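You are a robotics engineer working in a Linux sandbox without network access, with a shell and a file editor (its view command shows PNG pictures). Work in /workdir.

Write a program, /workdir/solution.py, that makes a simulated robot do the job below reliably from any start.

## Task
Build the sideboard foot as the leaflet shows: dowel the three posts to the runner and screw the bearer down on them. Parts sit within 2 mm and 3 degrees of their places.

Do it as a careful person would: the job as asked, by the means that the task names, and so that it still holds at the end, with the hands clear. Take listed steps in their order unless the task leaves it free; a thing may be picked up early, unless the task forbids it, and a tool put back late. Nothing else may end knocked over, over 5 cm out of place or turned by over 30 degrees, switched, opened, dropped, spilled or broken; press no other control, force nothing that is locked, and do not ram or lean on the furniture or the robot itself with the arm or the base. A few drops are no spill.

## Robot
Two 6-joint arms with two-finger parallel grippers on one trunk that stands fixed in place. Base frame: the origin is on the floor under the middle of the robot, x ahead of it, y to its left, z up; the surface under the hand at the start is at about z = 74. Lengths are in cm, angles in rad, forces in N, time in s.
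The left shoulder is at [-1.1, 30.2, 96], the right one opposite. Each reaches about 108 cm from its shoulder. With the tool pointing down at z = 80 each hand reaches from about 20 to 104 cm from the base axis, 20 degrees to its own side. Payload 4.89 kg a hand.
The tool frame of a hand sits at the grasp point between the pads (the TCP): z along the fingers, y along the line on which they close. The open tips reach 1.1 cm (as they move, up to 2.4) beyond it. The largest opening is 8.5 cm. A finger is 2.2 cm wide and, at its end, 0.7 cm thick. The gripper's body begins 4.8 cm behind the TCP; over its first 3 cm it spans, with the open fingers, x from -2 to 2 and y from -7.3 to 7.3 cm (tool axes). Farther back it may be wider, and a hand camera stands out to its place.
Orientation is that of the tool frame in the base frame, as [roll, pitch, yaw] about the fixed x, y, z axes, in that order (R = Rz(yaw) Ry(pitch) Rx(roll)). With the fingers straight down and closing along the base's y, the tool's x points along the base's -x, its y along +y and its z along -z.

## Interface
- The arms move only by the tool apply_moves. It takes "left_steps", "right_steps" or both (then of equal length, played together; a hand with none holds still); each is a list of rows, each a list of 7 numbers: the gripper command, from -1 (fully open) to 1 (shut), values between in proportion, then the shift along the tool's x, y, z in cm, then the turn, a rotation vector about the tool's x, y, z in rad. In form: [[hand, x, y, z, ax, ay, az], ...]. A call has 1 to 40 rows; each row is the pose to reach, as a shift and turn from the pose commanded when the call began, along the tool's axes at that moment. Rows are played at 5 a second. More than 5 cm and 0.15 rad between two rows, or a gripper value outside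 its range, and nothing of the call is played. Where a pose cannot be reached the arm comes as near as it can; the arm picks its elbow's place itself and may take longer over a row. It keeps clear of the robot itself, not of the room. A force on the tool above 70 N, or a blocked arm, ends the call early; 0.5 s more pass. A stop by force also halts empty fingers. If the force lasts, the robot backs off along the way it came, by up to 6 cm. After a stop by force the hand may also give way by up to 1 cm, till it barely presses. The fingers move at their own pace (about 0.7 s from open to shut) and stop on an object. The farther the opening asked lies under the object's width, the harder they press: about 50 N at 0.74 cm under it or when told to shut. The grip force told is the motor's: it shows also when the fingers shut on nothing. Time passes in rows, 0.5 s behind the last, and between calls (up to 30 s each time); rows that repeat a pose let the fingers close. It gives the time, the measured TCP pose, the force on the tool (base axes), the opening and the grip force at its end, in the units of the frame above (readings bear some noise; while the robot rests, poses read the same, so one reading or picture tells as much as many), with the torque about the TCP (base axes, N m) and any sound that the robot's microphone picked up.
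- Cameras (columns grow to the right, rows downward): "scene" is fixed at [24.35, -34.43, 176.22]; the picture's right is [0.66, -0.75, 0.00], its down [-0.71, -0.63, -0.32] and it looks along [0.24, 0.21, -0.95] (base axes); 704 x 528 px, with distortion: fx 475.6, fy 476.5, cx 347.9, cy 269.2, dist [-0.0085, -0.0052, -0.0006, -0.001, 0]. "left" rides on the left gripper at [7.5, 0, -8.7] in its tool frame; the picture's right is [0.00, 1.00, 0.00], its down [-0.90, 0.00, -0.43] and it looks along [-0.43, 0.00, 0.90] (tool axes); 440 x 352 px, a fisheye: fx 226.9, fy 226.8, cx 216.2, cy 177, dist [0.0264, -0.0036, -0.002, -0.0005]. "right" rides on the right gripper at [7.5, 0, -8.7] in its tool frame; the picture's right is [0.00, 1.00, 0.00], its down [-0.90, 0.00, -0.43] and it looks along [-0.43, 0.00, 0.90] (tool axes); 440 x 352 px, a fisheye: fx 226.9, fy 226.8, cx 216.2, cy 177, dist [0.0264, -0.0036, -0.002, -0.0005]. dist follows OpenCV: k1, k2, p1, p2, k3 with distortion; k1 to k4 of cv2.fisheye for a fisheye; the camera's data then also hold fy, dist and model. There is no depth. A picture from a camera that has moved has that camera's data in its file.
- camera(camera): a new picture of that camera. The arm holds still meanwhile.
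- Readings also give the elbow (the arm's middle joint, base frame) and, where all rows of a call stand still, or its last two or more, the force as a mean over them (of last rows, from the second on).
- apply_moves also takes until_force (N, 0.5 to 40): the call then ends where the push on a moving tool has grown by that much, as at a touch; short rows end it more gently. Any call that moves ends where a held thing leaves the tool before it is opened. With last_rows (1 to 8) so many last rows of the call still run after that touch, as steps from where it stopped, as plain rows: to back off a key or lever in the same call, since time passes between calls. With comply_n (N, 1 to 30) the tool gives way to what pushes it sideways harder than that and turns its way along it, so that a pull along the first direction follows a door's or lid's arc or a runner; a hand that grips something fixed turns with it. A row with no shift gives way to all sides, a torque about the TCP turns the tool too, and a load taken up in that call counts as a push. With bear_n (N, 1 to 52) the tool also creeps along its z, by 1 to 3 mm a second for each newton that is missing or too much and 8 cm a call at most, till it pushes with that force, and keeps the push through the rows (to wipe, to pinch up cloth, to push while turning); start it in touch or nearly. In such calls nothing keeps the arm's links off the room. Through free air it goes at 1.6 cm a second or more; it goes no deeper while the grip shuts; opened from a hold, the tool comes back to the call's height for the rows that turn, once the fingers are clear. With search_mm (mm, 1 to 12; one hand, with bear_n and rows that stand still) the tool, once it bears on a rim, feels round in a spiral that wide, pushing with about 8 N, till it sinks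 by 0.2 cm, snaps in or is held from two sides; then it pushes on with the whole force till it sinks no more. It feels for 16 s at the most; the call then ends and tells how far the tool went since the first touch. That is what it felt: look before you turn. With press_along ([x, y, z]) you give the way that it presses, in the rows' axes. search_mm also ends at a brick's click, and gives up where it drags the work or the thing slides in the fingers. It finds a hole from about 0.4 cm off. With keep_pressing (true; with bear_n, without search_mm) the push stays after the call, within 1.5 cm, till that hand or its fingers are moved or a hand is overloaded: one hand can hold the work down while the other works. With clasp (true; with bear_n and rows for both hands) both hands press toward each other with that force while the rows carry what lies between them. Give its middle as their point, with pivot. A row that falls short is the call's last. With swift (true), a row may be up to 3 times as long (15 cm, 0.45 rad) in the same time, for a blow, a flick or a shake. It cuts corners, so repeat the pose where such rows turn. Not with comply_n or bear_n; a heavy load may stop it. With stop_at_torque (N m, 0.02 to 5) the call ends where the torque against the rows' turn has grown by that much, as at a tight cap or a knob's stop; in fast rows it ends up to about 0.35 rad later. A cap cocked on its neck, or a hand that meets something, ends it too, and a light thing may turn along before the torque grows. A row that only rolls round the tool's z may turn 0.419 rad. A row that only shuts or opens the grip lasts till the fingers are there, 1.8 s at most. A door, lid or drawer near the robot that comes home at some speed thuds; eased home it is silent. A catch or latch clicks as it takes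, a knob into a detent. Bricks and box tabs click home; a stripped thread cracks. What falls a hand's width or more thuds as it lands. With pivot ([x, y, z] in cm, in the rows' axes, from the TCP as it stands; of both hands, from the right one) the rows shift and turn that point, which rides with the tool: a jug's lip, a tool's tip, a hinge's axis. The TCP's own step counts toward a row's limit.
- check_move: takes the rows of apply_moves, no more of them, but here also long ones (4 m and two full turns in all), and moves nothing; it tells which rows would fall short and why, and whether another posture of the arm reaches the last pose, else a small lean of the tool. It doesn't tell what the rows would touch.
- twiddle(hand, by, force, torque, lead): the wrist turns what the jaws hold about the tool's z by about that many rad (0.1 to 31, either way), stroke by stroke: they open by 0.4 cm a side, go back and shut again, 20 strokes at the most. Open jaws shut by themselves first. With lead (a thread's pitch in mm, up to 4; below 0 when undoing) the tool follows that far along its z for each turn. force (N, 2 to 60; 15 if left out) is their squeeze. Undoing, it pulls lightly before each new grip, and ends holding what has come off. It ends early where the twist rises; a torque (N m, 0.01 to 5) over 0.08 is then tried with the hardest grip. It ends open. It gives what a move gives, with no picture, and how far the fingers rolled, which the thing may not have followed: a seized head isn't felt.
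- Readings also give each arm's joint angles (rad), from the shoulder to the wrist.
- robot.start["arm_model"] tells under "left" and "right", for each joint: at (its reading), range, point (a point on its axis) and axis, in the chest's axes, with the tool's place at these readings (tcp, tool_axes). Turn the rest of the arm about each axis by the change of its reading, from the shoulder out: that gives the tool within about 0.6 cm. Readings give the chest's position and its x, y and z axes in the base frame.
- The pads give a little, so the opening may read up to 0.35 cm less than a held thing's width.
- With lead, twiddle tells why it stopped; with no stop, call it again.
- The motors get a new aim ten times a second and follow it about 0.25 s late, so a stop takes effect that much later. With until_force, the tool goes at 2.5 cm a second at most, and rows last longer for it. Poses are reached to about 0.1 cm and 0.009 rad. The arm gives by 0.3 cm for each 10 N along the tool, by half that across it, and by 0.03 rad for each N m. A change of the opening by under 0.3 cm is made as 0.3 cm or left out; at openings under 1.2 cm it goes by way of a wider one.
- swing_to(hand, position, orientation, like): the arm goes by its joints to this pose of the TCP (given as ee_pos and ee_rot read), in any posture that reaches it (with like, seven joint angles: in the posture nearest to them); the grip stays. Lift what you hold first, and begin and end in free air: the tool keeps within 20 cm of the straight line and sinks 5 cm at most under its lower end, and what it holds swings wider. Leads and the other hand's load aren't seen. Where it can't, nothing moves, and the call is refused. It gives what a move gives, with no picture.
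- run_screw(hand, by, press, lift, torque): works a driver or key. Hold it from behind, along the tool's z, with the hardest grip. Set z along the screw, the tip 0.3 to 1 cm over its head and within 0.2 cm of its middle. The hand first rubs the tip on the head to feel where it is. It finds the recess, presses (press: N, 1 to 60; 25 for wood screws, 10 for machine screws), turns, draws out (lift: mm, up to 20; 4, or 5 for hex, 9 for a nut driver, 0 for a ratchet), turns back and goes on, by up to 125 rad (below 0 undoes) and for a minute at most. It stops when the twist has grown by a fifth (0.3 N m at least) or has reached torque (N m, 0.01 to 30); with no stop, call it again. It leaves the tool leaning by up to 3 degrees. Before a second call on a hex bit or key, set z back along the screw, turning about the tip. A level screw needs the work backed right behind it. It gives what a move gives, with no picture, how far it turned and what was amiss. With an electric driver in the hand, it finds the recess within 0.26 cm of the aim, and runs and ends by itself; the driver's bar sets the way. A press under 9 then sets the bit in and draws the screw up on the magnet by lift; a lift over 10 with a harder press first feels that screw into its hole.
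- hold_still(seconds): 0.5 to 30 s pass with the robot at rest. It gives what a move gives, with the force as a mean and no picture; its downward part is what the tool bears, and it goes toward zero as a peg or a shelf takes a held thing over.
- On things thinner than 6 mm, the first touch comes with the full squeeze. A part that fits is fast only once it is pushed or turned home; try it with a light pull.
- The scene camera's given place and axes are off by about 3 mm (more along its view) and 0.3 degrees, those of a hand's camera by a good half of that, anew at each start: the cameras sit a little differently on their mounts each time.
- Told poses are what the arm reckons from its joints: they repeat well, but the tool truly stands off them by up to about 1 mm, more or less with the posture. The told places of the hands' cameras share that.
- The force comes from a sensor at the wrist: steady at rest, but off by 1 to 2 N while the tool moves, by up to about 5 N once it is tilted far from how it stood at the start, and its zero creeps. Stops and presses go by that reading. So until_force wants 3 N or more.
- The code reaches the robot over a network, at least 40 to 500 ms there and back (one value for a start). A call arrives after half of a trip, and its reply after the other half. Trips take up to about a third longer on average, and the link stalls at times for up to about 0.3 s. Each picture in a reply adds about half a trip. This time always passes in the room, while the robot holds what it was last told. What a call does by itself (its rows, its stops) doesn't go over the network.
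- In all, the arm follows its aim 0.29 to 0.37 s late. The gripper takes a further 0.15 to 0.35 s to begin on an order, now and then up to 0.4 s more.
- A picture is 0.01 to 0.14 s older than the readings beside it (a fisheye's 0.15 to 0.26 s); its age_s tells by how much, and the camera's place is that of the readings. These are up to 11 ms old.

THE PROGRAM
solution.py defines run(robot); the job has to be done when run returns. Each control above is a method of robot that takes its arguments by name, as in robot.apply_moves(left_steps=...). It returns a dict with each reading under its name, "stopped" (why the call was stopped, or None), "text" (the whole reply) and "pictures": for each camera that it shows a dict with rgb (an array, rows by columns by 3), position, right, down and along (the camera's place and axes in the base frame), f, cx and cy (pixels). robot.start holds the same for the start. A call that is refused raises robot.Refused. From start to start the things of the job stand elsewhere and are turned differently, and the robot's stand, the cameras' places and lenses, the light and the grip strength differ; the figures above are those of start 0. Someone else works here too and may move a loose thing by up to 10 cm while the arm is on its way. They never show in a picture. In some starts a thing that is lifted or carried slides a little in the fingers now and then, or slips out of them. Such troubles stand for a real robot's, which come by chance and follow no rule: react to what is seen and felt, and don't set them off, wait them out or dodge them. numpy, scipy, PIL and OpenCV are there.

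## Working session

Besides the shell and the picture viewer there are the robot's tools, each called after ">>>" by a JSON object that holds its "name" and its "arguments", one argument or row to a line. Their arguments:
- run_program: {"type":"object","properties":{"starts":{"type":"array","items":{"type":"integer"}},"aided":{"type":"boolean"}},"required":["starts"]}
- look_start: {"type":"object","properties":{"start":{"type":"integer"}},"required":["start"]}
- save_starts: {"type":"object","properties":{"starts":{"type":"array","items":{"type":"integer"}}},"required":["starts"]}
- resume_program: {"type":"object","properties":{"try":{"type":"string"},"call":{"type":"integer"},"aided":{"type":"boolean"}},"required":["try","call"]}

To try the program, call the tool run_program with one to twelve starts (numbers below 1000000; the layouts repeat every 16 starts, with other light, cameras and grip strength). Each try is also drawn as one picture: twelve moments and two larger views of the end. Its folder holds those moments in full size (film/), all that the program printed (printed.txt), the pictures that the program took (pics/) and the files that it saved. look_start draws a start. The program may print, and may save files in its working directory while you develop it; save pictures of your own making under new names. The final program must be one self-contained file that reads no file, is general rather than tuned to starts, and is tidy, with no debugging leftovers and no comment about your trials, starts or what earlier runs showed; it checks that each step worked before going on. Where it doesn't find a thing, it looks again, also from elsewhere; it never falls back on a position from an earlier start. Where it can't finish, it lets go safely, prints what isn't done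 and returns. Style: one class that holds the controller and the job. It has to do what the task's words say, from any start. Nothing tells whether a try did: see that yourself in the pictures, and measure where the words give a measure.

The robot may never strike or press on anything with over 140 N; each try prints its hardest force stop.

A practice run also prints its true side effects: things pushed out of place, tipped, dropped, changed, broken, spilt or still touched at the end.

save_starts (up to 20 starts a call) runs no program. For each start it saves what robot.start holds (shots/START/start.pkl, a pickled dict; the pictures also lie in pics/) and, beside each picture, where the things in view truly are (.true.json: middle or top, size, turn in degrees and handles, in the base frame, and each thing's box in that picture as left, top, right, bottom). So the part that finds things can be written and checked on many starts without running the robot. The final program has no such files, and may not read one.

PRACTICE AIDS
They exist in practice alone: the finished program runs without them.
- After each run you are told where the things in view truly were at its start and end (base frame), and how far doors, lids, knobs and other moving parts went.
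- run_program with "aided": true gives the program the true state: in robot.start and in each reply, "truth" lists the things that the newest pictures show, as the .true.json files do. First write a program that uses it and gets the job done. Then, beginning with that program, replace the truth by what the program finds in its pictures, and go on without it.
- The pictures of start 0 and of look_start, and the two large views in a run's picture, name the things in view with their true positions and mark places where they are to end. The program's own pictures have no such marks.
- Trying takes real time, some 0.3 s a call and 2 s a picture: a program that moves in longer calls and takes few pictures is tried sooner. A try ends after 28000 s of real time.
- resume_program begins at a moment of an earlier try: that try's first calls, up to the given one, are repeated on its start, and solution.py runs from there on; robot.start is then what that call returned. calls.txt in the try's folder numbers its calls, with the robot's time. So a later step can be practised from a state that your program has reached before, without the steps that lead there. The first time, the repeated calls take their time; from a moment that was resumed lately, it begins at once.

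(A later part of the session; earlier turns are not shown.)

```bash
cd /workdir; sed -n 1,450p dev/b_job.py
```

```text
# ---------------------------------------------------------------------------------------- the job

HANDS = ('left', 'right')
OTHER = {'left': 'right', 'right': 'left'}
OPEN = 8.5
FLIP = np.diag([-1.0, 1.0, -1.0, 1.0])
QUARTERS = (0, np.pi / 2, np.pi, -np.pi / 2)
SURVEY = (((54, 2, 108), (40, -40, 106)), ((68, 20, 108), (64, -36, 108)), ((40, 26, 106), (40, -12, 106)))
PARKING = {'left': (48, 42, 106), 'right': (52, -52, 110)}
SLOTS = tuple(product((-4.5, -1.5, 1.5, 4.5), (-1.5, 1.5)))
STATIONS = (('left', WIDE, -12.5, (-14.1, -10.9)), ('middle', NARROW, 0.0, (0.0,)), ('right', WIDE, 12.5, (10.9, 14.1)))
RUNNER_TOP = BENCH + 2.6
DOWEL_TOP = RUNNER_TOP + 1.4
POST_TOP = RUNNER_TOP + 6.0
BEARER_TOP = POST_TOP + 1.8
SCREW_HEAD = BENCH + 4.75
SCREW_HANG = 4.1
DRIVER_TOP = BENCH + 22.45
BLOCK_TOP = BENCH + 7.0
BIT = pose((0, 0, -16.62))
NUDGES = (0.0, 0.25, -0.25, 0.5, -0.5)
SAG = 3.0
POST_PLAY = (0.01, 0.1, 0.5, 0.05, 0, 0)
FINE = (3, 2.5, 2)
TIPPING = 0.96
TUMBLED = (1.0, 1.0, 1.0, 0.4, 0.4, 0.4)


class Trouble(Exception):
    """A step cannot be finished."""


class Slipped(Exception):
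    """A thing has left the fingers of the hand that is named."""


def pointing_down(point, yaw=0.0):
    """The tool pose with the fingers straight down; at yaw 0 the camera is on the robot's side."""
    return upright(*point, yaw) @ FLIP


def heading(tool):
    return np.arctan2(-tool[0, 1], tool[1, 1])


def raised(frame, height):
    return pose((0, 0, height)) @ frame


def at_height(frame, z):
    return raised(frame, z - frame[2, 3])


def between(start, goal, stride):
    """Poses along the straight way from start to goal, close enough for rows."""
    shift, turn = goal[:3, 3] - start[:3, 3], turn_of(inverse(start) @ goal)
    count = int(max(1, np.ceil(np.linalg.norm(shift) / stride), np.ceil(np.linalg.norm(turn) / 0.13)))
    return [pose(share * shift) @ start @ pose(turn=share * turn) for share in np.arange(1, count + 1) / count]


def lattice(low, high):
    """Points spread over a box."""
    return np.array(list(product(*[np.linspace(a, b, int((b - a) / 2) + 2) for a, b in zip(low, high)])))


def hand_points(width):
    """Points all over the gripper, its camera and the wrist, in the tool frame."""
    fingers = np.vstack([lattice(*box) for box in finger_boxes(width)])
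    return np.vstack([fingers, fingers * (1, -1, 1), lattice((4, -2, -12), (9.5, 2, -8)),
                      lattice((-4, -4, -26), (4, 4, -9))])


def gap(points, things):
    """The least distance from the points to the things."""
    outside = [np.abs(carry(inverse(thing.frame), points)) - np.divide(thing.part.size, 2) for thing in things]
    return min((np.linalg.norm(np.maximum(each, 0), axis=-1).min() for each in outside), default=np.inf)


def laid_down(part, frame, spot):
    """The pose square on the bench at a spot with the same face up; a post that lies points along the spot's x."""
    there = inverse(spot) @ frame
    up = np.argmax(np.abs(there[2, :3]))
    ahead = 2 if up != 2 else np.argmax(np.abs(there[0, :2]))
    square = pose((0, 0, part.size[up] / 2))
    square[2, :3], square[0, :3] = (np.copysign(1, there[row, axis]) * np.eye(3)[axis] for row, axis in ((2, up), (0, ahead)))
    square[1, :3] = np.cross(square[2, :3], square[0, :3])
    return spot @ square


class FootBuilder:
    """The controller of both arms and the job that they do."""

    def __init__(self, robot):
        self.robot = robot
        self.reading = robot.start
        self.aim = {hand: self.tool(hand) for hand in HANDS}
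        self.opening = dict.fromkeys(HANDS, OPEN)
        self.mount = {hand: np.eye(4) for hand in HANDS}
        self.held = dict.fromkeys(HANDS)
        self.things, self.posts = [], []
        self.runner = self.bearer = self.block = self.stand = self.driver = None

    # ------------------------------------------------------------------------------------ moving

    def tool(self, hand):
        return pose(self.reading[f'{hand}_ee_pos'],
                    Rotation.from_euler('xyz', self.reading[f'{hand}_ee_rot']).as_rotvec())

    def height(self, hand):
        return self.reading[f'{hand}_ee_pos'][2]

    def width(self, hand):
        return self.reading[f'{hand}_width']

    def push(self, hand):
        return self.reading[f'{hand}_ft_force'][2]

    def rows(self, hand, way):
        grip = 1 - 2 * self.opening[hand] / OPEN
        steps = [inverse(self.aim[hand]) @ goal for goal in way]
        return [[grip, *step[:3, 3].tolist(), *turn_of(step).tolist()] for step in steps]

    def play(self, ways, **options):
        """Leads the hands through their lists of poses; True if they were stopped or fell short."""
        length, stopped = max(map(len, ways.values())), False
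        for first in range(0, length, 22):
            stretch = {hand: [way[min(k, len(way) - 1)] for k in range(first, min(first + 22, length))]
                       for hand, way in ways.items()}
            self.reading = self.robot.apply_moves(**{f'{hand}_steps': self.rows(hand, way)
                                                     for hand, way in stretch.items()}, **options)
            for hand, way in stretch.items():
                went = np.linalg.norm(way[-1][:3, 3] - self.aim[hand][:3, 3]) > 1
                off = np.abs(way[-1][:3, 3] - self.tool(hand)[:3, 3]).max()
                askew = np.linalg.norm(turn_of(inverse(way[-1]) @ self.tool(hand)))
                stopped = stopped or bool(self.reading['stopped']) or \
                    ('out of reach' in self.reading['text'] and (off > 0.3 or askew > 0.02))
                self.aim[hand] = self.tool(hand) if stopped or (went and off > 0.13 and self.push(hand) < 5) else way[-1]
            self.check_loads()
            if stopped:
                break
        return stopped

    def check_loads(self):
        for hand, load in self.held.items():
            if load and self.width(hand) < load.width - 0.4:
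                raise Slipped(hand)

    def way(self, hand, goals, stride=4.0, rest=0):
        poses = [self.aim[hand]]
        for goal in goals:
            poses += between(poses[-1], goal, stride)
        return poses[1:] + poses[-1:] * rest

    def move(self, hand, *goals, stride=4.0, rest=0, **options):
        return self.play({hand: self.way(hand, goals, stride, rest)}, **options)

    def lift(self, hand, height, stride=2.0, rest=0):
        self.move(hand, raised(self.aim[hand], height), stride=stride, rest=rest)

    def rise(self, hand, z):
        """Goes straight up to this height, also out of a hard push."""
        for _ in range(3):
            if not self.move(hand, at_height(self.aim[hand], z), stride=2):
                break

    def lower(self, hand, z, force, stride=0.25):
        """Goes straight down to this height, or until the push has grown by this force; True at a touch."""
        return self.move(hand, at_height(self.aim[hand], z), stride=stride, until_force=force)

    def jaws(self, hand, opening):
        self.opening[hand] = opening
        self.play({hand: [self.aim[hand]] * 3})
        return self.width(hand)

    def settle(self, hand, goal, reach=0.0):
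        """Brings the point at this reach along the tool to its goal as closely as the arm can."""
        point = (0, 0, reach)
        for _ in range(4):
            shift = carry(goal, point) - carry(self.tool(hand), point)
            turn = turn_of(goal @ inverse(self.tool(hand)))
            if np.abs(shift[:2]).max() < 0.055 and np.abs(turn).max() < 0.009:
                break
            turned = pose(turn=turn * (np.abs(turn) > 0.005)) @ self.aim[hand]
            turned[:3, 3] += carry(self.aim[hand], point) - carry(turned, point) + shift * (0.8, 0.8, 0)
            self.move(hand, turned, rest=1)

    def standing(self, *without):
        return [thing for thing in self.things if thing not in without and thing not in self.held.values()]

    def room(self, hand, tools, *without):
        """How near the hand and its load, which may sag, come to the things on the bench at these poses."""
        points = hand_points(self.opening[hand])
        load = self.held[hand]
        if load:
            size = np.array(load.part.size)
            body = carry(load.in_hand, lattice(-size / 2, size / 2))
            if load is self.driver:
                body = np.vstack([body, carry(load.in_hand, lattice((0, 0, -21), (0, 0, 0)))])
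            points = np.vstack([points, body, body + (0, 0, SAG / 2), body + (0, 0, SAG)])
        return gap(np.vstack([carry(tool, points) for tool in tools]), self.standing(*without))

    def travel(self, hand, goal, rest=2):
        """Goes up, across at the lowest clear height, and down to the goal; True if it gets there."""
        start = self.aim[hand]
        middle = pointing_down((start[:3, 3] + goal[:3, 3]) / 2, (heading(start) + heading(goal)) / 2)
        for z in np.arange(max(start[2, 3], goal[2, 3]), 130, 1.5):
            first, second, third = (at_height(each, z) for each in (start, middle, goal))
            if self.room(hand, between(first, second, 2) + between(second, third, 2)) > 1.5:
                break
        stops = [first] * bool(z > start[2, 3] + 0.1) + [second, third] + [goal] * bool(z > goal[2, 3] + 0.1)
        self.move(hand, *stops, rest=rest)
        return np.linalg.norm(self.tool(hand)[:3, 3] - goal[:3, 3]) < 1

    def park(self, hand):
        if np.linalg.norm(self.aim[hand][:3, 3] - PARKING[hand]) > 1:
            self.travel(hand, pointing_down(PARKING[hand]), rest=0)

    def reaches(self, hand, *goals):
        return 'fall short' not in self.robot.check_move(**{f'{hand}_steps': self.rows(hand, goals)})['text']

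    def hand_for(self, point, hand):
        """Makes way for this hand to reach down to a point, or for the other one if it is too near the shoulder."""
        self.park(OTHER[hand])
        if self.reaches(hand, pointing_down([*point[:2], 106]), pointing_down(point - (0.3, 0, 0.3))):
            return hand
        self.park(hand)
        return OTHER[hand]

    def grasp(self, hand, frame, turns, *without):
        """The tool pose at a frame, turned against it by one of these angles so that the hand has room."""
        yaws = sorted((wrap(yaw_of(frame) + turn) for turn in turns), key=abs)
        tools = [pointing_down(frame[:3, 3], yaw) for yaw in yaws if abs(yaw) < 2.2]
        return max(tools, key=lambda tool: min(2.0, self.room(hand, [tool, raised(tool, 7)], *without)))

    def close_on(self, hand, grasp, width):
        """Goes down to a grasp and shuts the fingers; backs off again unless they hold something this wide."""
        opening = self.opening[hand]
        if self.travel(hand, raised(grasp, 5.5), rest=1) and not self.lower(hand, grasp[2, 3], 8, 0.5):
            self.settle(hand, grasp, 1.0)
            if -0.35 < self.jaws(hand, 0) - width < 0.3:
                return True
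            self.jaws(hand, opening)
        self.move(hand, raised(grasp, 7), stride=2)
        return False

    def hold(self, hand, thing, in_hand):
        thing.in_hand, thing.width, self.held[hand] = in_hand, self.width(hand), thing

    def let_go(self, hand, opening):
        thing, self.held[hand] = self.held[hand], None
        self.jaws(hand, opening)
        return thing

    def press(self, hand, top, force):
        """Presses with the shut fingers till what is under them is down at this height; True if it is."""
        self.jaws(hand, 0)
        self.lower(hand, top + 2.0, 6, 0.3)
        for _ in range(6):
            if self.push(hand) > force - 4 or self.height(hand) < top + 1.9:
                break
            self.lift(hand, -0.036 * (force - self.push(hand)), stride=0.4, rest=1)
        reached = self.height(hand) - 2.3
        self.rise(hand, reached + 6)
        return abs(reached - top - 0.03) < 0.17

    # ------------------------------------------------------------------------------------ looking

    def look(self, hand):
        view = make_view(self.robot.camera(camera=hand)['pictures'][hand], self.width(hand), self.mount[hand])
        view.hand = hand
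        return view

    def view_from(self, hand, goal):
        while self.room(hand, [goal]) < 1.5:
            goal = raised(goal, 1.5)
        self.travel(hand, goal)
        return self.look(hand)

    def loads(self, *without):
        return [Thing(load.part, self.tool(hand) @ load.in_hand)
                for hand, load in self.held.items() if load and load not in without]

    def fit_thing(self, thing, views, **options):
        """Fits a known thing in views that other things may partly cover."""
        return fit(views, thing, others=self.standing(thing, *thing.riders) + self.loads(thing), **options)

    def search(self, views, parts, count, area=AREA):
        """The things of these kinds that the views show, best first."""
        found = []
        for part in parts:
            for start in candidates(views, part, BENCH + part.size[2], count, area):
                seen = fit(views, Thing(part, start), reaches=(5, 4, 2.5, 2))
                if seen.quality > 0.35 and has_hue(views, part, seen.frame):
                    found.append(seen)
        return sorted(found, key=lambda seen: -seen.quality)

    def stands_free(self, part, frame, *without):
        inside = carry(frame, lattice(*np.outer((-0.4, 0.4), part.size)))
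        return gap(inside, self.standing(*without)) > 0

    def adopt(self, found):
        """Takes the first of the found things that stands clear of the known ones, if there is one."""
        for seen in found:
            if self.stands_free(seen.part, seen.frame):
                self.things.append(Thing(seen.part, seen.frame))
                return self.things[-1]
        return None

    def watch(self, thing, hand, viewpoint, good=0.7, **options):
        """Measures a thing from a viewpoint that depends on its place, and follows it if it has been moved."""
        for _ in range(4):
            view = self.view_from(hand, viewpoint())
            seen = self.fit_thing(thing, [view], **options)
            if seen.quality < good:
                self.find_again(thing, hand)
                continue
            shift = np.linalg.norm(seen.frame[:2, 3] - thing.frame[:2, 3])
            thing.put(seen.frame)
            if shift < 0.7:
                return view
        raise Trouble(f'the {thing.part.name} cannot be made out')

    def look_around(self, hand, x, y):
        views = []
        for ahead, aside in ((4, -11), (14, 0), (4, 11), (-4, 0)):
            z = 118 if self.held[hand] is self.driver else 102
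            views.append(self.view_from(hand, pointing_down((np.clip(x + ahead, 34, 68), y + aside, z))))
            views[-1].usable = mask_for(views[-1], self.loads())
        return views

    def find_again(self, thing, hand):
        """Searches round the place where a thing was."""
        x, y = thing.frame[:2, 3]
        views = self.look_around(hand, x, y)
        reach = 16 + thing.part.size[0] / 2
        before, fits = thing.frame, []
        for start in candidates(views, thing.part, thing.top(), 6, (x - reach, x + reach, y - reach, y + reach)):
            thing.put(upright(*start[:3, 3], yaw_of(before) + wrap(yaw_of(start) - yaw_of(before), np.pi)))
            seen = self.fit_thing(thing, views, reaches=(6, 4, 2.5, 2))
            if np.linalg.norm(seen.frame[:2, 3] - (x, y)) < 16 and self.stands_free(thing.part, seen.frame, thing, *thing.riders):
                fits.append(seen)
        thing.put(max(fits, key=lambda seen: seen.quality).frame if fits else before)

    def hole_in(self, thing, x, view):
        """The middle of a hole in the top of a thing, as the view shows it."""
        place = np.array([x, 0, thing.part.size[2] / 2 - COUNTERSINK * (thing is self.bearer)])
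        pixel, darkness = find_mark(view, view.usable, thing.frame, place, thing.part.mark_radius, 0.6)
        expected = carry(thing.frame, place)
        return cast(view, pixel, expected[2]) if darkness and darkness > 0.33 * thing.part.mark_radius else expected

    def measure_load(self, hand, slack):
        """Takes a picture and corrects the held part's pose in the hand."""
        load, view = self.held[hand], self.look(hand)
        fits = []
        for slide in (0, 0.7, 1.4, 2.1, 2.8, 3.5, -0.7):
            start = self.tool(hand) @ pose((0, 0, slide)) @ load.in_hand
            fits.append(fit([view], Thing(load.part, start), slack, reaches=(4, 4, 2.5, 2, 2)))
            if fits[-1].quality > 0.85:
                break
        load.in_hand = inverse(self.tool(hand)) @ max(fits, key=lambda seen: seen.quality).frame

    # ------------------------------------------------------------------------------------ finding

    def survey(self):
        """Looks over the bench, from new places each time, till all parts and tools are found."""
        self.play({hand: self.way(hand, [at_height(self.aim[hand], 108)]) for hand in HANDS})
        for shift in ((0, 0, 0), (5, -6, -2), (-4, 6, 2), (4, 4, 4)):
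            views = []
            for places in SURVEY:
                self.play({hand: self.way(hand, [pointing_down(np.add(place, shift))], rest=2)
                           for hand, place in zip(HANDS, places)})
                views += [self.look(hand) for hand in HANDS]
            boards = self.search(views, [RUNNER, BEARER], 3, (16, 72, -40, 20))
            self.runner = self.runner or self.adopt(s for s in boards if s.part is RUNNER and len(s.marks) >= 3)
            self.bearer = self.bearer or self.adopt(s for s in boards if s.part is BEARER and self.runner)
            if not self.block:
                blocks = (fit_block(views, spot) for spot in driver_spots(views, 3))
                self.block = self.adopt(seen for seen in blocks if seen.quality > 0.45)
            self.stand = self.stand or self.adopt(self.search(views, [STAND], 5, (16, 84, -66, 0)))
            posts = self.search(views, [WIDE, NARROW], 6, (16, 84, -5, 40))
            self.posts += filter(None, [self.adopt(posts) for _ in range(3 - len(self.posts))])
            if self.runner and self.bearer and self.block and self.stand and len(self.posts) == 3:
                self.driver = Thing(DRIVER, self.block.spot(-DRIVER_SEAT, 0, DRIVER_TOP - DRIVER.size[2] / 2))
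                self.block.riders = [self.driver, Thing(HAND_DRIVER, self.block.spot(DRIVER_SEAT, 0, 87.3))]
                self.things += self.block.riders
                self.clearance = clutter_map(views, self.things)
                return views
        raise Trouble('not all parts and tools are found')

    def over_runner(self, x, z, turn=0.0):
        return pointing_down(self.runner.spot(x, 0, z)[:3, 3], yaw_of(self.runner.frame) + np.pi / 2 + turn)

    def overlook(self, thing):
        """The tool pose from which the camera sees all of a long thing from straight above."""
        return self.grasp('left', thing.spot(0, 0, max(thing.top(), BENCH + 8) + 9), QUARTERS[1::2]) @ pose((-5, 0, 0))

    def calibrate_camera(self, hand):
        for _ in range(3):
            views = [self.watch(self.runner, hand, lambda: self.over_runner(0, 86), 0.5)]
            views += [self.view_from(hand, self.over_runner(-7, z, turn))
                      for z, turn in ((86, 1.1), (86, -1.1), (108, -1.1), (108, 1.1))]
            error, frame, misfits = calibrate(views, self.runner.frame)
            if len(misfits) >= 14 and misfits.std() < 0.4:
                self.mount[hand] = error
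                return self.runner.put(frame)
        raise Trouble(f'the {hand} camera cannot be calibrated')

    def sort_posts(self, overview):
        """Tells the narrow post from the wide ones."""
        for view in overview:
            view.frame = view.told @ self.mount[view.hand]
        for post in self.posts:
            views = [self.view_from('left', pointing_down([*post.frame[:2, 3], 88]))]
            views += [view for view in overview if np.linalg.norm(view.frame[:2, 3] - post.frame[:2, 3]) < 30]
            best = max((fit(views, Thing(part, post.frame @ pose(turn=(0, 0, turn))), reaches=(8, 6, 4, 2.5, 2))
                        for part in (WIDE, NARROW) for turn in (0, np.pi / 2)), key=lambda seen: seen.quality)
            post.part, post.frame = best.part, best.frame
        if [post.part is NARROW for post in self.posts].count(True) != 1:
            raise Trouble('the posts cannot be told apart')

    def sort_slots(self):
        """Tells the stand's dowels from its screws by their colour."""
        def viewpoint(ahead=-2, aside=2.5):
            return self.grasp('right', self.stand.spot(0, 0, 87), QUARTERS[1::2]) @ pose((ahead, aside, 0))

        views = [self.watch(self.stand, 'right', viewpoint, 0.55), self.view_from('right', viewpoint(-2, -2.5)),
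                 self.view_from('right', viewpoint(-5, 0))]
        self.stand.put(self.fit_thing(self.stand, views).frame)
        order = sorted(SLOTS, key=partial(slot_yellowness, views, self.stand.frame))
        self.screw_slots, self.dowel_slots = sorted(order[:3]), sorted(order[3:])

    def find_parts(self):
        overview = self.survey()
        self.park('right')
        self.calibrate_camera('left')
        self.sort_posts(overview)
        self.park('left')
        self.calibrate_camera('right')
        self.sort_slots()

    # ------------------------------------------------------------------------------------ dowels

    def take_dowel(self):
        """Draws a dowel out of the stand; tells with which hand."""
        slot = self.dowel_slots[0]

        def grasp():
            return self.grasp(hand, self.stand.spot(*slot, 80.6), QUARTERS, self.stand)
```

```bash
cd /workdir; sed -n 451,900p dev/b_job.py
```

```text
        for _ in range(4):
            hand = self.hand_for(self.stand.spot(*slot, 80.6)[:3, 3], 'right')
            self.opening[hand] = 2.4
            self.watch(self.stand, hand, lambda: raised(grasp(), 6) @ pose((-2, 0, 0)), 0.55)
            if self.close_on(hand, grasp(), DOWEL.size[0]):
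                place = upright(*self.stand.spot(*self.dowel_slots.pop(0), 77.8)[:3, 3], heading(self.tool(hand)))
                in_hand = inverse(self.tool(hand)) @ place
                in_hand[1, 3] = 0
                self.hold(hand, Thing(DOWEL, place), in_hand)
                self.lift(hand, 2, stride=0.5)
                self.lift(hand, 2)
                return hand
        raise Trouble('no dowel comes out of the stand')

    def insert_dowel(self, hand, x):
        def goal():
            tool = self.grasp(hand, self.runner.spot(x, 0, RUNNER_TOP + 4.6), np.arange(0, 6, np.pi / 6), self.runner)
            return tool @ pose((-self.held[hand].in_hand[0, 3], 0, 0))

        for _ in range(3):
            self.watch(self.runner, hand, lambda: at_height(goal(), 85) @ pose((-2, 0, 0)))
            self.travel(hand, goal(), rest=1)
            self.settle(hand, goal(), 4.3)
            self.lower(hand, RUNNER_TOP + 2.8, 15, 0.15)
            if self.height(hand) < RUNNER_TOP + 3.9:
                self.let_go(hand, 2.4)
                self.runner.holes.remove(x)
                return self.rise(hand, 82.5)
        raise Trouble('the dowel does not go into its hole')

    def set_dowel(self, x):
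        hand = self.take_dowel()
        self.insert_dowel(hand, x)
        if not any(self.press(hand, DOWEL_TOP, force) for force in (48, 60)):
            raise Trouble('the dowel does not go home')

    # ------------------------------------------------------------------------------------ posts

    def take_post(self, post):
        """Lifts a post by its ends; tells with which hand."""
        def grasp():
            return self.grasp(hand, raised(post.frame, 0.7), QUARTERS[1::2], post)

        for _ in range(4):
            hand = self.hand_for(raised(post.frame, 0.7)[:3, 3], 'left')
            self.opening[hand] = post.part.size[0] + 2.0
            self.watch(post, hand, lambda: raised(grasp(), 8))
            if self.close_on(hand, grasp(), post.part.size[0]):
                self.hold(hand, post, inverse(grasp()) @ post.frame)
                self.lift(hand, 3, stride=1.5, rest=2)
                return hand
        raise Trouble(f'the {post.part.name} cannot be gripped')

    def insert_post(self, hand, post, x):
        def goal():
            seats = [self.runner.spot(x, 0, DOWEL_TOP + 3.3) @ pose(turn=(0, 0, turn)) for turn in (0, np.pi)]
            return min((seat @ inverse(post.in_hand) for seat in seats), key=lambda tool: abs(heading(tool)))

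        for _ in range(3):
            self.watch(self.runner, hand, lambda: self.over_runner(x, 87) @ pose((-4, 0, 0)))
            self.measure_load(hand, POST_PLAY)
            self.move(hand, raised(goal(), 1), goal(), stride=2, rest=1)
            self.settle(hand, goal(), 4.0)
            self.lower(hand, goal()[2, 3] - 1.9, 22, 0.15)
            self.measure_load(hand, POST_PLAY)
            if (self.tool(hand) @ post.in_hand)[2, 3] < DOWEL_TOP + 2.7:
                self.let_go(hand, post.part.size[0] + 2.0)
                post.frame = self.runner.spot(x, 0, POST_TOP - 3)
                self.runner.riders.append(post)
                return self.rise(hand, 87.0)
            self.lift(hand, 3, rest=2)
        raise Trouble(f'the {post.part.name} does not go onto its dowels')

    def set_post(self, part, x):
        post = min((post for post in self.posts if post.part is part and post not in self.runner.riders),
                   key=lambda post: np.linalg.norm(post.frame[:2, 3] - self.runner.spot(x, 0, 0)[:2, 3]))
        hand = self.take_post(post)
        self.insert_post(hand, post, x)
        if not any(self.press(hand, POST_TOP, force) for force in (64 if part is WIDE else 48, 66)):
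            raise Trouble(f'the {part.name} does not go home')

    # ------------------------------------------------------------------------------------ a fallen post

    def fit_tumbled(self, post, views, starts):
        post.holes, fits = [], []
        for post.frame in starts:
            fits.append(self.fit_thing(post, views, slack=TUMBLED, reaches=(7, 5, 3, 2.5, 2)))
        best = max(fits, key=lambda seen: seen.quality)
        post.holes, post.frame = list(post.part.marks), best.frame
        return best.quality

    def inspect(self, post):
        """Measures how a post lies and, if an end is up, which; False if it is not where it was thought."""
        self.park('right')
        views = [self.view_from('left', pointing_down([*post.frame[:2, 3], post.top() + 8], yaw)) for yaw in (1.3, 0, -1.3)]
        swaps = [pose(turn=turn) for turn in (*np.eye(3) * np.pi / 2, *np.outer((0, 1, -1), (1.2092,) * 3))]
        quality = self.fit_tumbled(post, views, [post.frame @ swap for swap in swaps])
        if post.frame[2, 2] < 0:
            post.frame = post.frame @ FLIP
        if post.frame[2, 2] > 0.9 and shows_foot(views, post) > 0.3:
            post.frame = post.frame @ FLIP
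        return quality > 0.7

    def find_fallen(self, post):
        self.park('right')
        x, y = post.frame[:2, 3]
        for ahead, aside in ((0, 0), (0, 14), (8, -6), (-8, 6), (0, -16)):
            views = self.look_around('left', x + ahead, y + aside)
            for starts in tumbled_poses(views, post.part, (x + ahead, y + aside), self.standing(post), self.clearance):
                if self.fit_tumbled(post, views, starts) > 0.5 and self.stands_free(post.part, post.frame, post) \
                        and self.inspect(post):
                    return
        raise Trouble(f'the fallen {post.part.name} is not found')

    def clear_spot(self, post):
        """The place and direction on the bench with the most room for tipping a post."""
        def tools(spot):
            return [raised(spot, 2.5) @ FLIP @ pose(turn=(0, lean, 0)) for lean in (TIPPING, 0, TIPPING - np.pi / 2)]

        def room(spot):
            points = np.vstack([carry(tool, body) for tool in tools(spot)])
            beyond = np.maximum(points[:, :2], (spot[0, 3], -np.inf))
            least = min(3.0, gap(points, self.standing(post)), self.clearance(beyond).min())
            return least - 0.02 * np.linalg.norm(spot[:2, 3] - post.frame[:2, 3]) - 0.2 * abs(yaw_of(spot))

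        body = np.vstack([hand_points(7.5), lattice((-6, -6, -30), (6, 6, -20))[::3]])
        shoulder = self.robot.start['arm_model']['left']['point'][0][:2]
        places = [place for place in product(range(28, 72, 2), range(-14, 34, 2))
                  if self.clearance(place) > 5 and np.linalg.norm(np.subtract(place, shoulder)) > 34]
        spots = [upright(*place, BENCH, yaw) for place, yaw in product(places, np.linspace(-2, 2, 9))]
        for spot in sorted(spots, key=room, reverse=True)[:150]:
            if self.reaches('left', raised(tools(spot)[1], 15), *tools(spot)):
                return spot
        raise Trouble(f'there is no room to stand the {post.part.name} up')

    def fetching_grasp(self, hand, post, goal):
        """The grasp from above, on any two faces of a post, that leaves the hand most room."""
        options = []
        for axis, side, back in product(range(3), (1, -1), (0.9, 2.0)):
            across = side * post.frame[:3, axis]
            level = pointing_down(post.frame[:3, 3], np.arctan2(-across[0], across[1]))
            grasp = level @ pose(turn=(-np.arcsin(across[2]), 0, 0)) @ pose((0, 0, -back))
            twist = max(abs(heading(grasp)), abs(heading(goal @ inverse(post.frame) @ grasp)))
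            if abs(across[2]) < 0.6:
                self.opening[hand] = post.part.size[axis] + 1.8
                room = min(0.8, self.room(hand, [raised(grasp, z) for z in (0, 2, 4, 6)], post))
                options.append((room - 0.2 * back - 0.5 * abs(across[2]) - 0.03 * twist - (twist > 2.4), grasp))
        return max(options, key=lambda option: option[0])[1]

    def shift_post(self, hand, post, grasp, goal):
        in_hand = inverse(grasp) @ post.frame
        width = np.abs(in_hand[1, :3]) @ post.part.size
        self.opening[hand] = width + 1.8
        if self.close_on(hand, grasp, width):
            self.hold(hand, post, in_hand)
            self.lift(hand, 4.5)
            self.travel(hand, raised(goal @ inverse(in_hand), 4.5), rest=1)
            self.lower(hand, self.height(hand) - 5, 5, 0.3)
            self.let_go(hand, width + 1.8).frame = goal
            self.lift(hand, 8)

    def stand_up(self, post):
        """Finds a fallen post and tips it, a quarter turn at a time, till it stands on its foot."""
        self.find_fallen(post)
        spot = None
        for _ in range(7):
            flat = post.top() < BENCH + 6.4 and np.abs(post.frame[2, :3]).max() > 0.995
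            grasp = self.grasp('left', raised(post.frame, 0.7), QUARTERS[1::2], post)
            if flat and post.frame[2, 2] > 0.9 and (spot is not None or self.room('left', [grasp], post) > 0.8):
                post.frame = post.spot(0, 0, BENCH + 3)
                return
            spot = self.clear_spot(post) if spot is None else spot
            there = inverse(spot) @ post.frame
            if abs(there[2, 2]) < 0.9 and there[0, 2] < 0:
                post.frame, there = post.frame @ FLIP, there @ FLIP
            if flat and np.linalg.norm(there[:2, 3]) < 2 and max(there[0, 2], -there[2, 2]) > 0.95:
                level = pointing_down(post.frame[:3, 3], yaw_of(spot) + wrap(np.arctan2(*there[1::-1, np.argmax(np.abs(there[0, :3]))]), np.pi))
                tipped = pose(turn=-np.pi / 2 * level[:3, 1]) @ post.frame
                self.shift_post('left', post, level @ pose(turn=(0, TIPPING, 0)) @ pose((0, 0, -1.2)), laid_down(post.part, tipped, spot))
            else:
                hand = self.hand_for(raised(post.frame, 0.9)[:3, 3], 'left')
                ready = laid_down(post.part, post.frame, spot)
                self.shift_post(hand, post, self.fetching_grasp(hand, post, ready), ready)
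            if not self.inspect(post):
                self.find_fallen(post)
        raise Trouble(f'the fallen {post.part.name} cannot be stood up')

    # ------------------------------------------------------------------------------------ bearer

    def take_bearer(self):
        bearer = self.bearer
        self.opening['left'] = 7.5
        for _ in range(4):
            self.watch(bearer, 'left', partial(self.overlook, bearer), 0.6)
            yaws = [wrap(yaw_of(bearer.frame) + turn) for turn in (0, np.pi)]
            grasp = pointing_down(carry(bearer.frame, (0, 0, 1.5)), max(yaw for yaw in yaws if yaw < 2.4))
            if self.close_on('left', grasp, BEARER.size[1]):
                if 0.0 in self.fit_thing(bearer, [self.look('left')], reaches=FINE).marks:
                    self.hold('left', bearer, inverse(grasp) @ bearer.frame)
                    return self.lift('left', 3, stride=1.5)
                self.jaws('left', 7.5)
        raise Trouble('the bearer cannot be gripped')

    def lay_bearer(self):
        bearer = self.bearer

        def goal():
            seats = [self.runner.spot(0, 0, BEARER_TOP - 0.9) @ pose(turn=(0, 0, turn)) for turn in (0, np.pi)]
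            return max((seat @ inverse(bearer.in_hand) for seat in seats), key=heading)

        self.watch(self.runner, 'left', lambda: goal() @ pose((0, 8, -5)), 0.6, slack=(0.02, 0.02, 0, 0, 0, 0.001), reaches=FINE)
        self.move('left', raised(goal(), 5), raised(goal(), 3.5))
        if not self.lower('left', goal()[2, 3] + 0.8, 5, 0.4):
            self.settle('left', raised(goal(), 0.8))
            self.lower('left', goal()[2, 3] - 0.5, 5, 0.12)
        self.let_go('left', 7.5)
        bearer.frame = self.runner.spot(0, 0, BEARER_TOP - 0.9)
        self.lift('left', 5)

    def set_bearer(self):
        self.park('right')
        self.watch(self.runner, 'left', partial(self.overlook, self.runner))
        holes = np.outer(BEARER.marks, (1, 0, 0))
        for allowed in (0.11, 0.13, 0.15, 0.17):
            self.take_bearer()
            self.lay_bearer()
            self.watch(self.bearer, 'left', partial(self.overlook, self.bearer), 0.6)
            if np.abs(carry(inverse(self.runner.frame) @ self.bearer.frame, holes) - holes)[:, :2].max() < allowed:
                return self.runner.riders.append(self.bearer)
        raise Trouble('the bearer does not lie true on the posts')

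    # ------------------------------------------------------------------------------------ screws

    def take_driver(self):
        driver = self.driver
        self.opening['right'] = 7.0

        def viewpoint(turn=np.pi / 2):
            return pointing_down([*driver.frame[:2, 3], 101], wrap(yaw_of(self.block.frame) + turn))

        for _ in range(3):
            views = [self.watch(self.block, 'right', viewpoint, 0.55), self.view_from('right', viewpoint(np.pi))]
            driver.put(self.fit_thing(driver, views, reaches=(8, 5, 3, 2)).frame)
            grasp = pointing_down([*driver.frame[:2, 3], DRIVER_TOP - 2.85], wrap(yaw_of(driver.frame) + np.pi))
            if self.close_on('right', grasp, 4.2):
                self.hold('right', driver, inverse(at_height(grasp, self.height('right'))) @ driver.frame)
                self.block.riders.remove(driver)
                self.panel_offset = driver.in_hand[2, 3] - panel_edge(self.look('right'), self.tool('right'))
                return self.lift('right', 8, stride=1)
        raise Trouble('the driver cannot be gripped')

    def follow_driver(self, view):
        """Corrects the driver's pose for its sliding in the fingers."""
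        self.driver.in_hand[2, 3] = panel_edge(view, self.tool('right')) + self.panel_offset

    def bit_at(self, point, above=0.0, yaw=np.pi):
        """The tool pose that holds the driver upright with the tip of its bit this far over a point."""
        return raised(upright(*point, yaw), above) @ inverse(self.driver.in_hand @ BIT)

    def bring_bit(self, goal):
        """Brings the bit down to a goal from just above it; False if it touches something on the way."""
        self.move('right', raised(goal, 2.0), raised(goal, 1.2), stride=2, rest=1)
        if self.lower('right', goal[2, 3], 4, 0.3):
            return False
        self.settle('right', goal, 21.0)
        return True

    def run_driver(self, **options):
        try:
            self.reading = self.robot.run_screw(hand='right', **options)
        except self.robot.Refused:
            self.reading = self.robot.hold_still(seconds=0.5)
        self.aim['right'] = self.tool('right')
        self.check_loads()

    def take_screw(self):
        """Draws a screw out of the stand on the magnet of the bit."""
        def over_head(above):
            return self.bit_at(self.stand.spot(*self.screw_slots[0], SCREW_HEAD)[:3, 3], above)

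        def watch_slot():
            """How dark the slot looks: a head hides it, an empty one shows its hole."""
            view = self.watch(self.stand, 'right', lambda: over_head(7) @ pose((-5, 0, 0)), 0.6)
            self.follow_driver(view)
            return find_mark(view, view.usable, self.stand.frame, np.array([*self.screw_slots[0], 1.95]), 0.24, 0.3)[1] or 0.0

        if not self.held['right']:
            self.take_driver()
        full = watch_slot()
        for nudge in NUDGES:
            self.move('right', over_head(6))
            if self.bring_bit(over_head(0.6) @ pose((nudge, 0, 0))):
                self.run_driver(by=6, press=5, lift=20)
            self.lift('right', 3, stride=0.5)
            self.lift('right', 3)
            if watch_slot() > max(0.08, full + 0.04):
                return self.screw_slots.pop(0)
        raise Trouble('the screw does not come out of the stand')

    def drive_screw(self, x):
        def watch_hole():
            view = self.watch(self.runner, 'right', lambda: self.bit_at(self.bearer.spot(x, 0, BEARER_TOP)[:3, 3], SCREW_HANG + 5)
                              @ pose((-4, 0, 0)), 0.5)
            self.follow_driver(view)
            return self.hole_in(self.bearer, x, view) if x in self.bearer.holes else carry(self.bearer.frame, (x, 0, 0.8))

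        for nudge in NUDGES:
            self.bring_bit(self.bit_at(watch_hole(), SCREW_HANG + 0.7) @ pose((nudge, 0, 0)))
            self.run_driver(by=125, press=35, lift=15)
            seated, tight = self.tool('right'), 'twist' in (self.reading['stopped'] or '')
            self.follow_driver(self.look('right'))
            home = tight and (seated @ self.driver.in_hand @ BIT)[2, 3] < BEARER_TOP + 0.3
            self.rise('right', self.bit_at((0, 0, BEARER_TOP), SCREW_HANG + 2)[2, 3])
            if home:
                self.bearer.holes.remove(x)
                return self.note_lean(carry(inverse(seated), watch_hole()))
        raise Trouble('the screw does not go home')

    def note_lean(self, tip):
        """Corrects the driver's pose from where its tip has turned out to be in the tool frame."""
        before = (self.driver.in_hand @ BIT)[:3, 3]
        self.driver.in_hand = pose(turn=np.cross(before, tip) / before.dot(before)) @ self.driver.in_hand

    def set_screw(self, x):
        self.park('left')
        self.take_screw()
        self.drive_screw(x)
        askew, _, reach = (self.driver.in_hand @ BIT)[:3, 3]
        if abs(askew) > 0.15 or reach > 19.8:
            self.return_driver()

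    def side_view(self, turn=0.0):
        return self.over_runner(0, 86, turn) @ pose((6.5, 0, 0)) @ pose(turn=(0, -0.6, 0))

    def side_grip(self, pitch, back):
        z = RUNNER_TOP + 0.35 + 1.1 * np.cos(pitch)
        depth = ((POST_TOP - z) * np.cos(pitch) - 2.25) / np.sin(pitch) - 2.5
        return (self.over_runner(0, z) @ pose((-depth, 0, 0)) @ pose(turn=(0, pitch - np.pi / 2, 0))
                @ pose((0, 0, -2.5 - back)))

    def set_middle_screw(self):
        """The narrow post can spin on its one dowel, so the left hand holds it square meanwhile."""
        self.take_screw()
        self.travel('right', pointing_down([*self.stand.frame[:2, 3], 114]), rest=0)
        self.opening['left'] = 6.5
        self.watch(self.runner, 'left', lambda: self.over_runner(0, 96) @ pose((-2, 0, 0)), 0.5)
        pitch = np.radians(38)
        self.move('left', self.over_runner(0, 96) @ pose((6.5, 0, 0)), self.side_view(), self.side_grip(pitch, 5), rest=2)
        if self.move('left', self.side_grip(pitch, 0), stride=0.5, until_force=6):
            raise Trouble('the fingers do not get round the narrow post')
        self.settle('left', self.side_grip(pitch, 0), 1.0)
        if abs(self.jaws('left', 0) - NARROW.size[0]) > 0.3:
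            raise Trouble('the narrow post is not held square')
        self.drive_screw(0.0)
        self.jaws('left', 6.5)
        self.move('left', self.side_grip(pitch, 5), stride=1)
        self.move('left', self.side_view())

    def return_driver(self):
        """Stands the driver in its hole in the block again, turned as it was."""
        def over_hole(above, hole=None):
            hole = self.block.spot(-DRIVER_SEAT, 0, BLOCK_TOP)[:3, 3] if hole is None else hole
            return self.bit_at(hole, above, yaw_of(self.block.frame))

        for nudge in NUDGES:
            view = self.watch(self.block, 'right', lambda: over_hole(8) @ pose((-3, 0, 0)), 0.6)
            self.follow_driver(view)
            hole = self.hole_in(self.block, -DRIVER_SEAT, view)
            if self.bring_bit(over_hole(0.5, hole) @ pose((nudge, 0, 0))):
                self.lower('right', over_hole(-7)[2, 3], 7, 0.3)
            if self.height('right') < over_hole(-5.5)[2, 3]:
                self.let_go('right', 7.0).frame = self.block.spot(-DRIVER_SEAT, 0, DRIVER_TOP - DRIVER.size[2] / 2)
                self.block.riders.append(self.driver)
                return self.lift('right', 7, stride=1.5)
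            self.rise('right', over_hole(3)[2, 3])
        raise Trouble('the driver does not go into its block')

    def check_foot(self):
        self.park('right')
        views = []
        for turn in (0.5, -0.5, 0.0):
            self.move('left', self.side_view(turn), rest=2)
            views.append(self.look('left'))
        self.move('left', self.over_runner(0, 96) @ pose((6.5, 0, 0)))
        self.runner.put(self.fit_thing(self.runner, views, reaches=FINE).frame)
        for post in self.posts:
            seen = self.fit_thing(post, views, slack=(0.3, 0.3, 0, 0, 0, 0.3), reaches=FINE)
            if seen.quality < 0.6 or abs(wrap(yaw_of(seen.frame) - yaw_of(self.runner.frame), np.pi)) > 0.05:
                raise Trouble(f'the {post.part.name} does not stand square')

    # ------------------------------------------------------------------------------------ the whole

    def steps(self):
        steps = [('find the parts', self.find_parts)]
        for name, part, x, holes in STATIONS:
            steps += [(f'set a dowel for the {name} post', partial(self.set_dowel, hole)) for hole in holes]
            steps += [(f'set the {name} post', partial(self.set_post, part, x))]
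        return steps + [('lay the bearer on the posts', self.set_bearer),
                        ('drive the right screw', partial(self.set_screw, 12.5)),
                        ('drive the left screw', partial(self.set_screw, -12.5)),
                        ('drive the middle screw', self.set_middle_screw),
                        ('put the driver back', self.return_driver), ('check the foot', self.check_foot)]

    def persist(self, step):
        """Does a step, and does it anew when something has slipped out of a hand on the way."""
        fallen = None
        for _ in range(4):
            try:
                if fallen:
                    self.recover(fallen)
                return step()
            except Slipped as slip:
                hand = slip.args[0]
                fallen = self.let_go(hand, OPEN)
                fallen.frame = self.tool(hand) @ fallen.in_hand
                print(f'The {fallen.part.name} has slipped out of the {hand} hand.')
        raise Trouble(f'the {fallen.part.name} keeps slipping out')

    def recover(self, thing):
        if thing in self.posts:
            return self.stand_up(thing)
        if thing is not self.bearer:
            raise Trouble(f'the fallen {thing.part.name} cannot be taken up again')
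        thing.frame = thing.spot(0, 0, BENCH + 0.9)
        self.find_again(thing, 'left')

    def build(self):
        steps = self.steps()
        try:
            while steps:
                self.persist(steps[0][1])
                steps.pop(0)
            for hand in HANDS:
                self.park(hand)
            print('The foot is built.')
        except (Trouble, self.robot.Refused) as trouble:
            print(f'Stopped: {trouble}. Not done: ' + '; '.join(name for name, _ in steps) + '.')


def run(robot):
    FootBuilder(robot).build()
```

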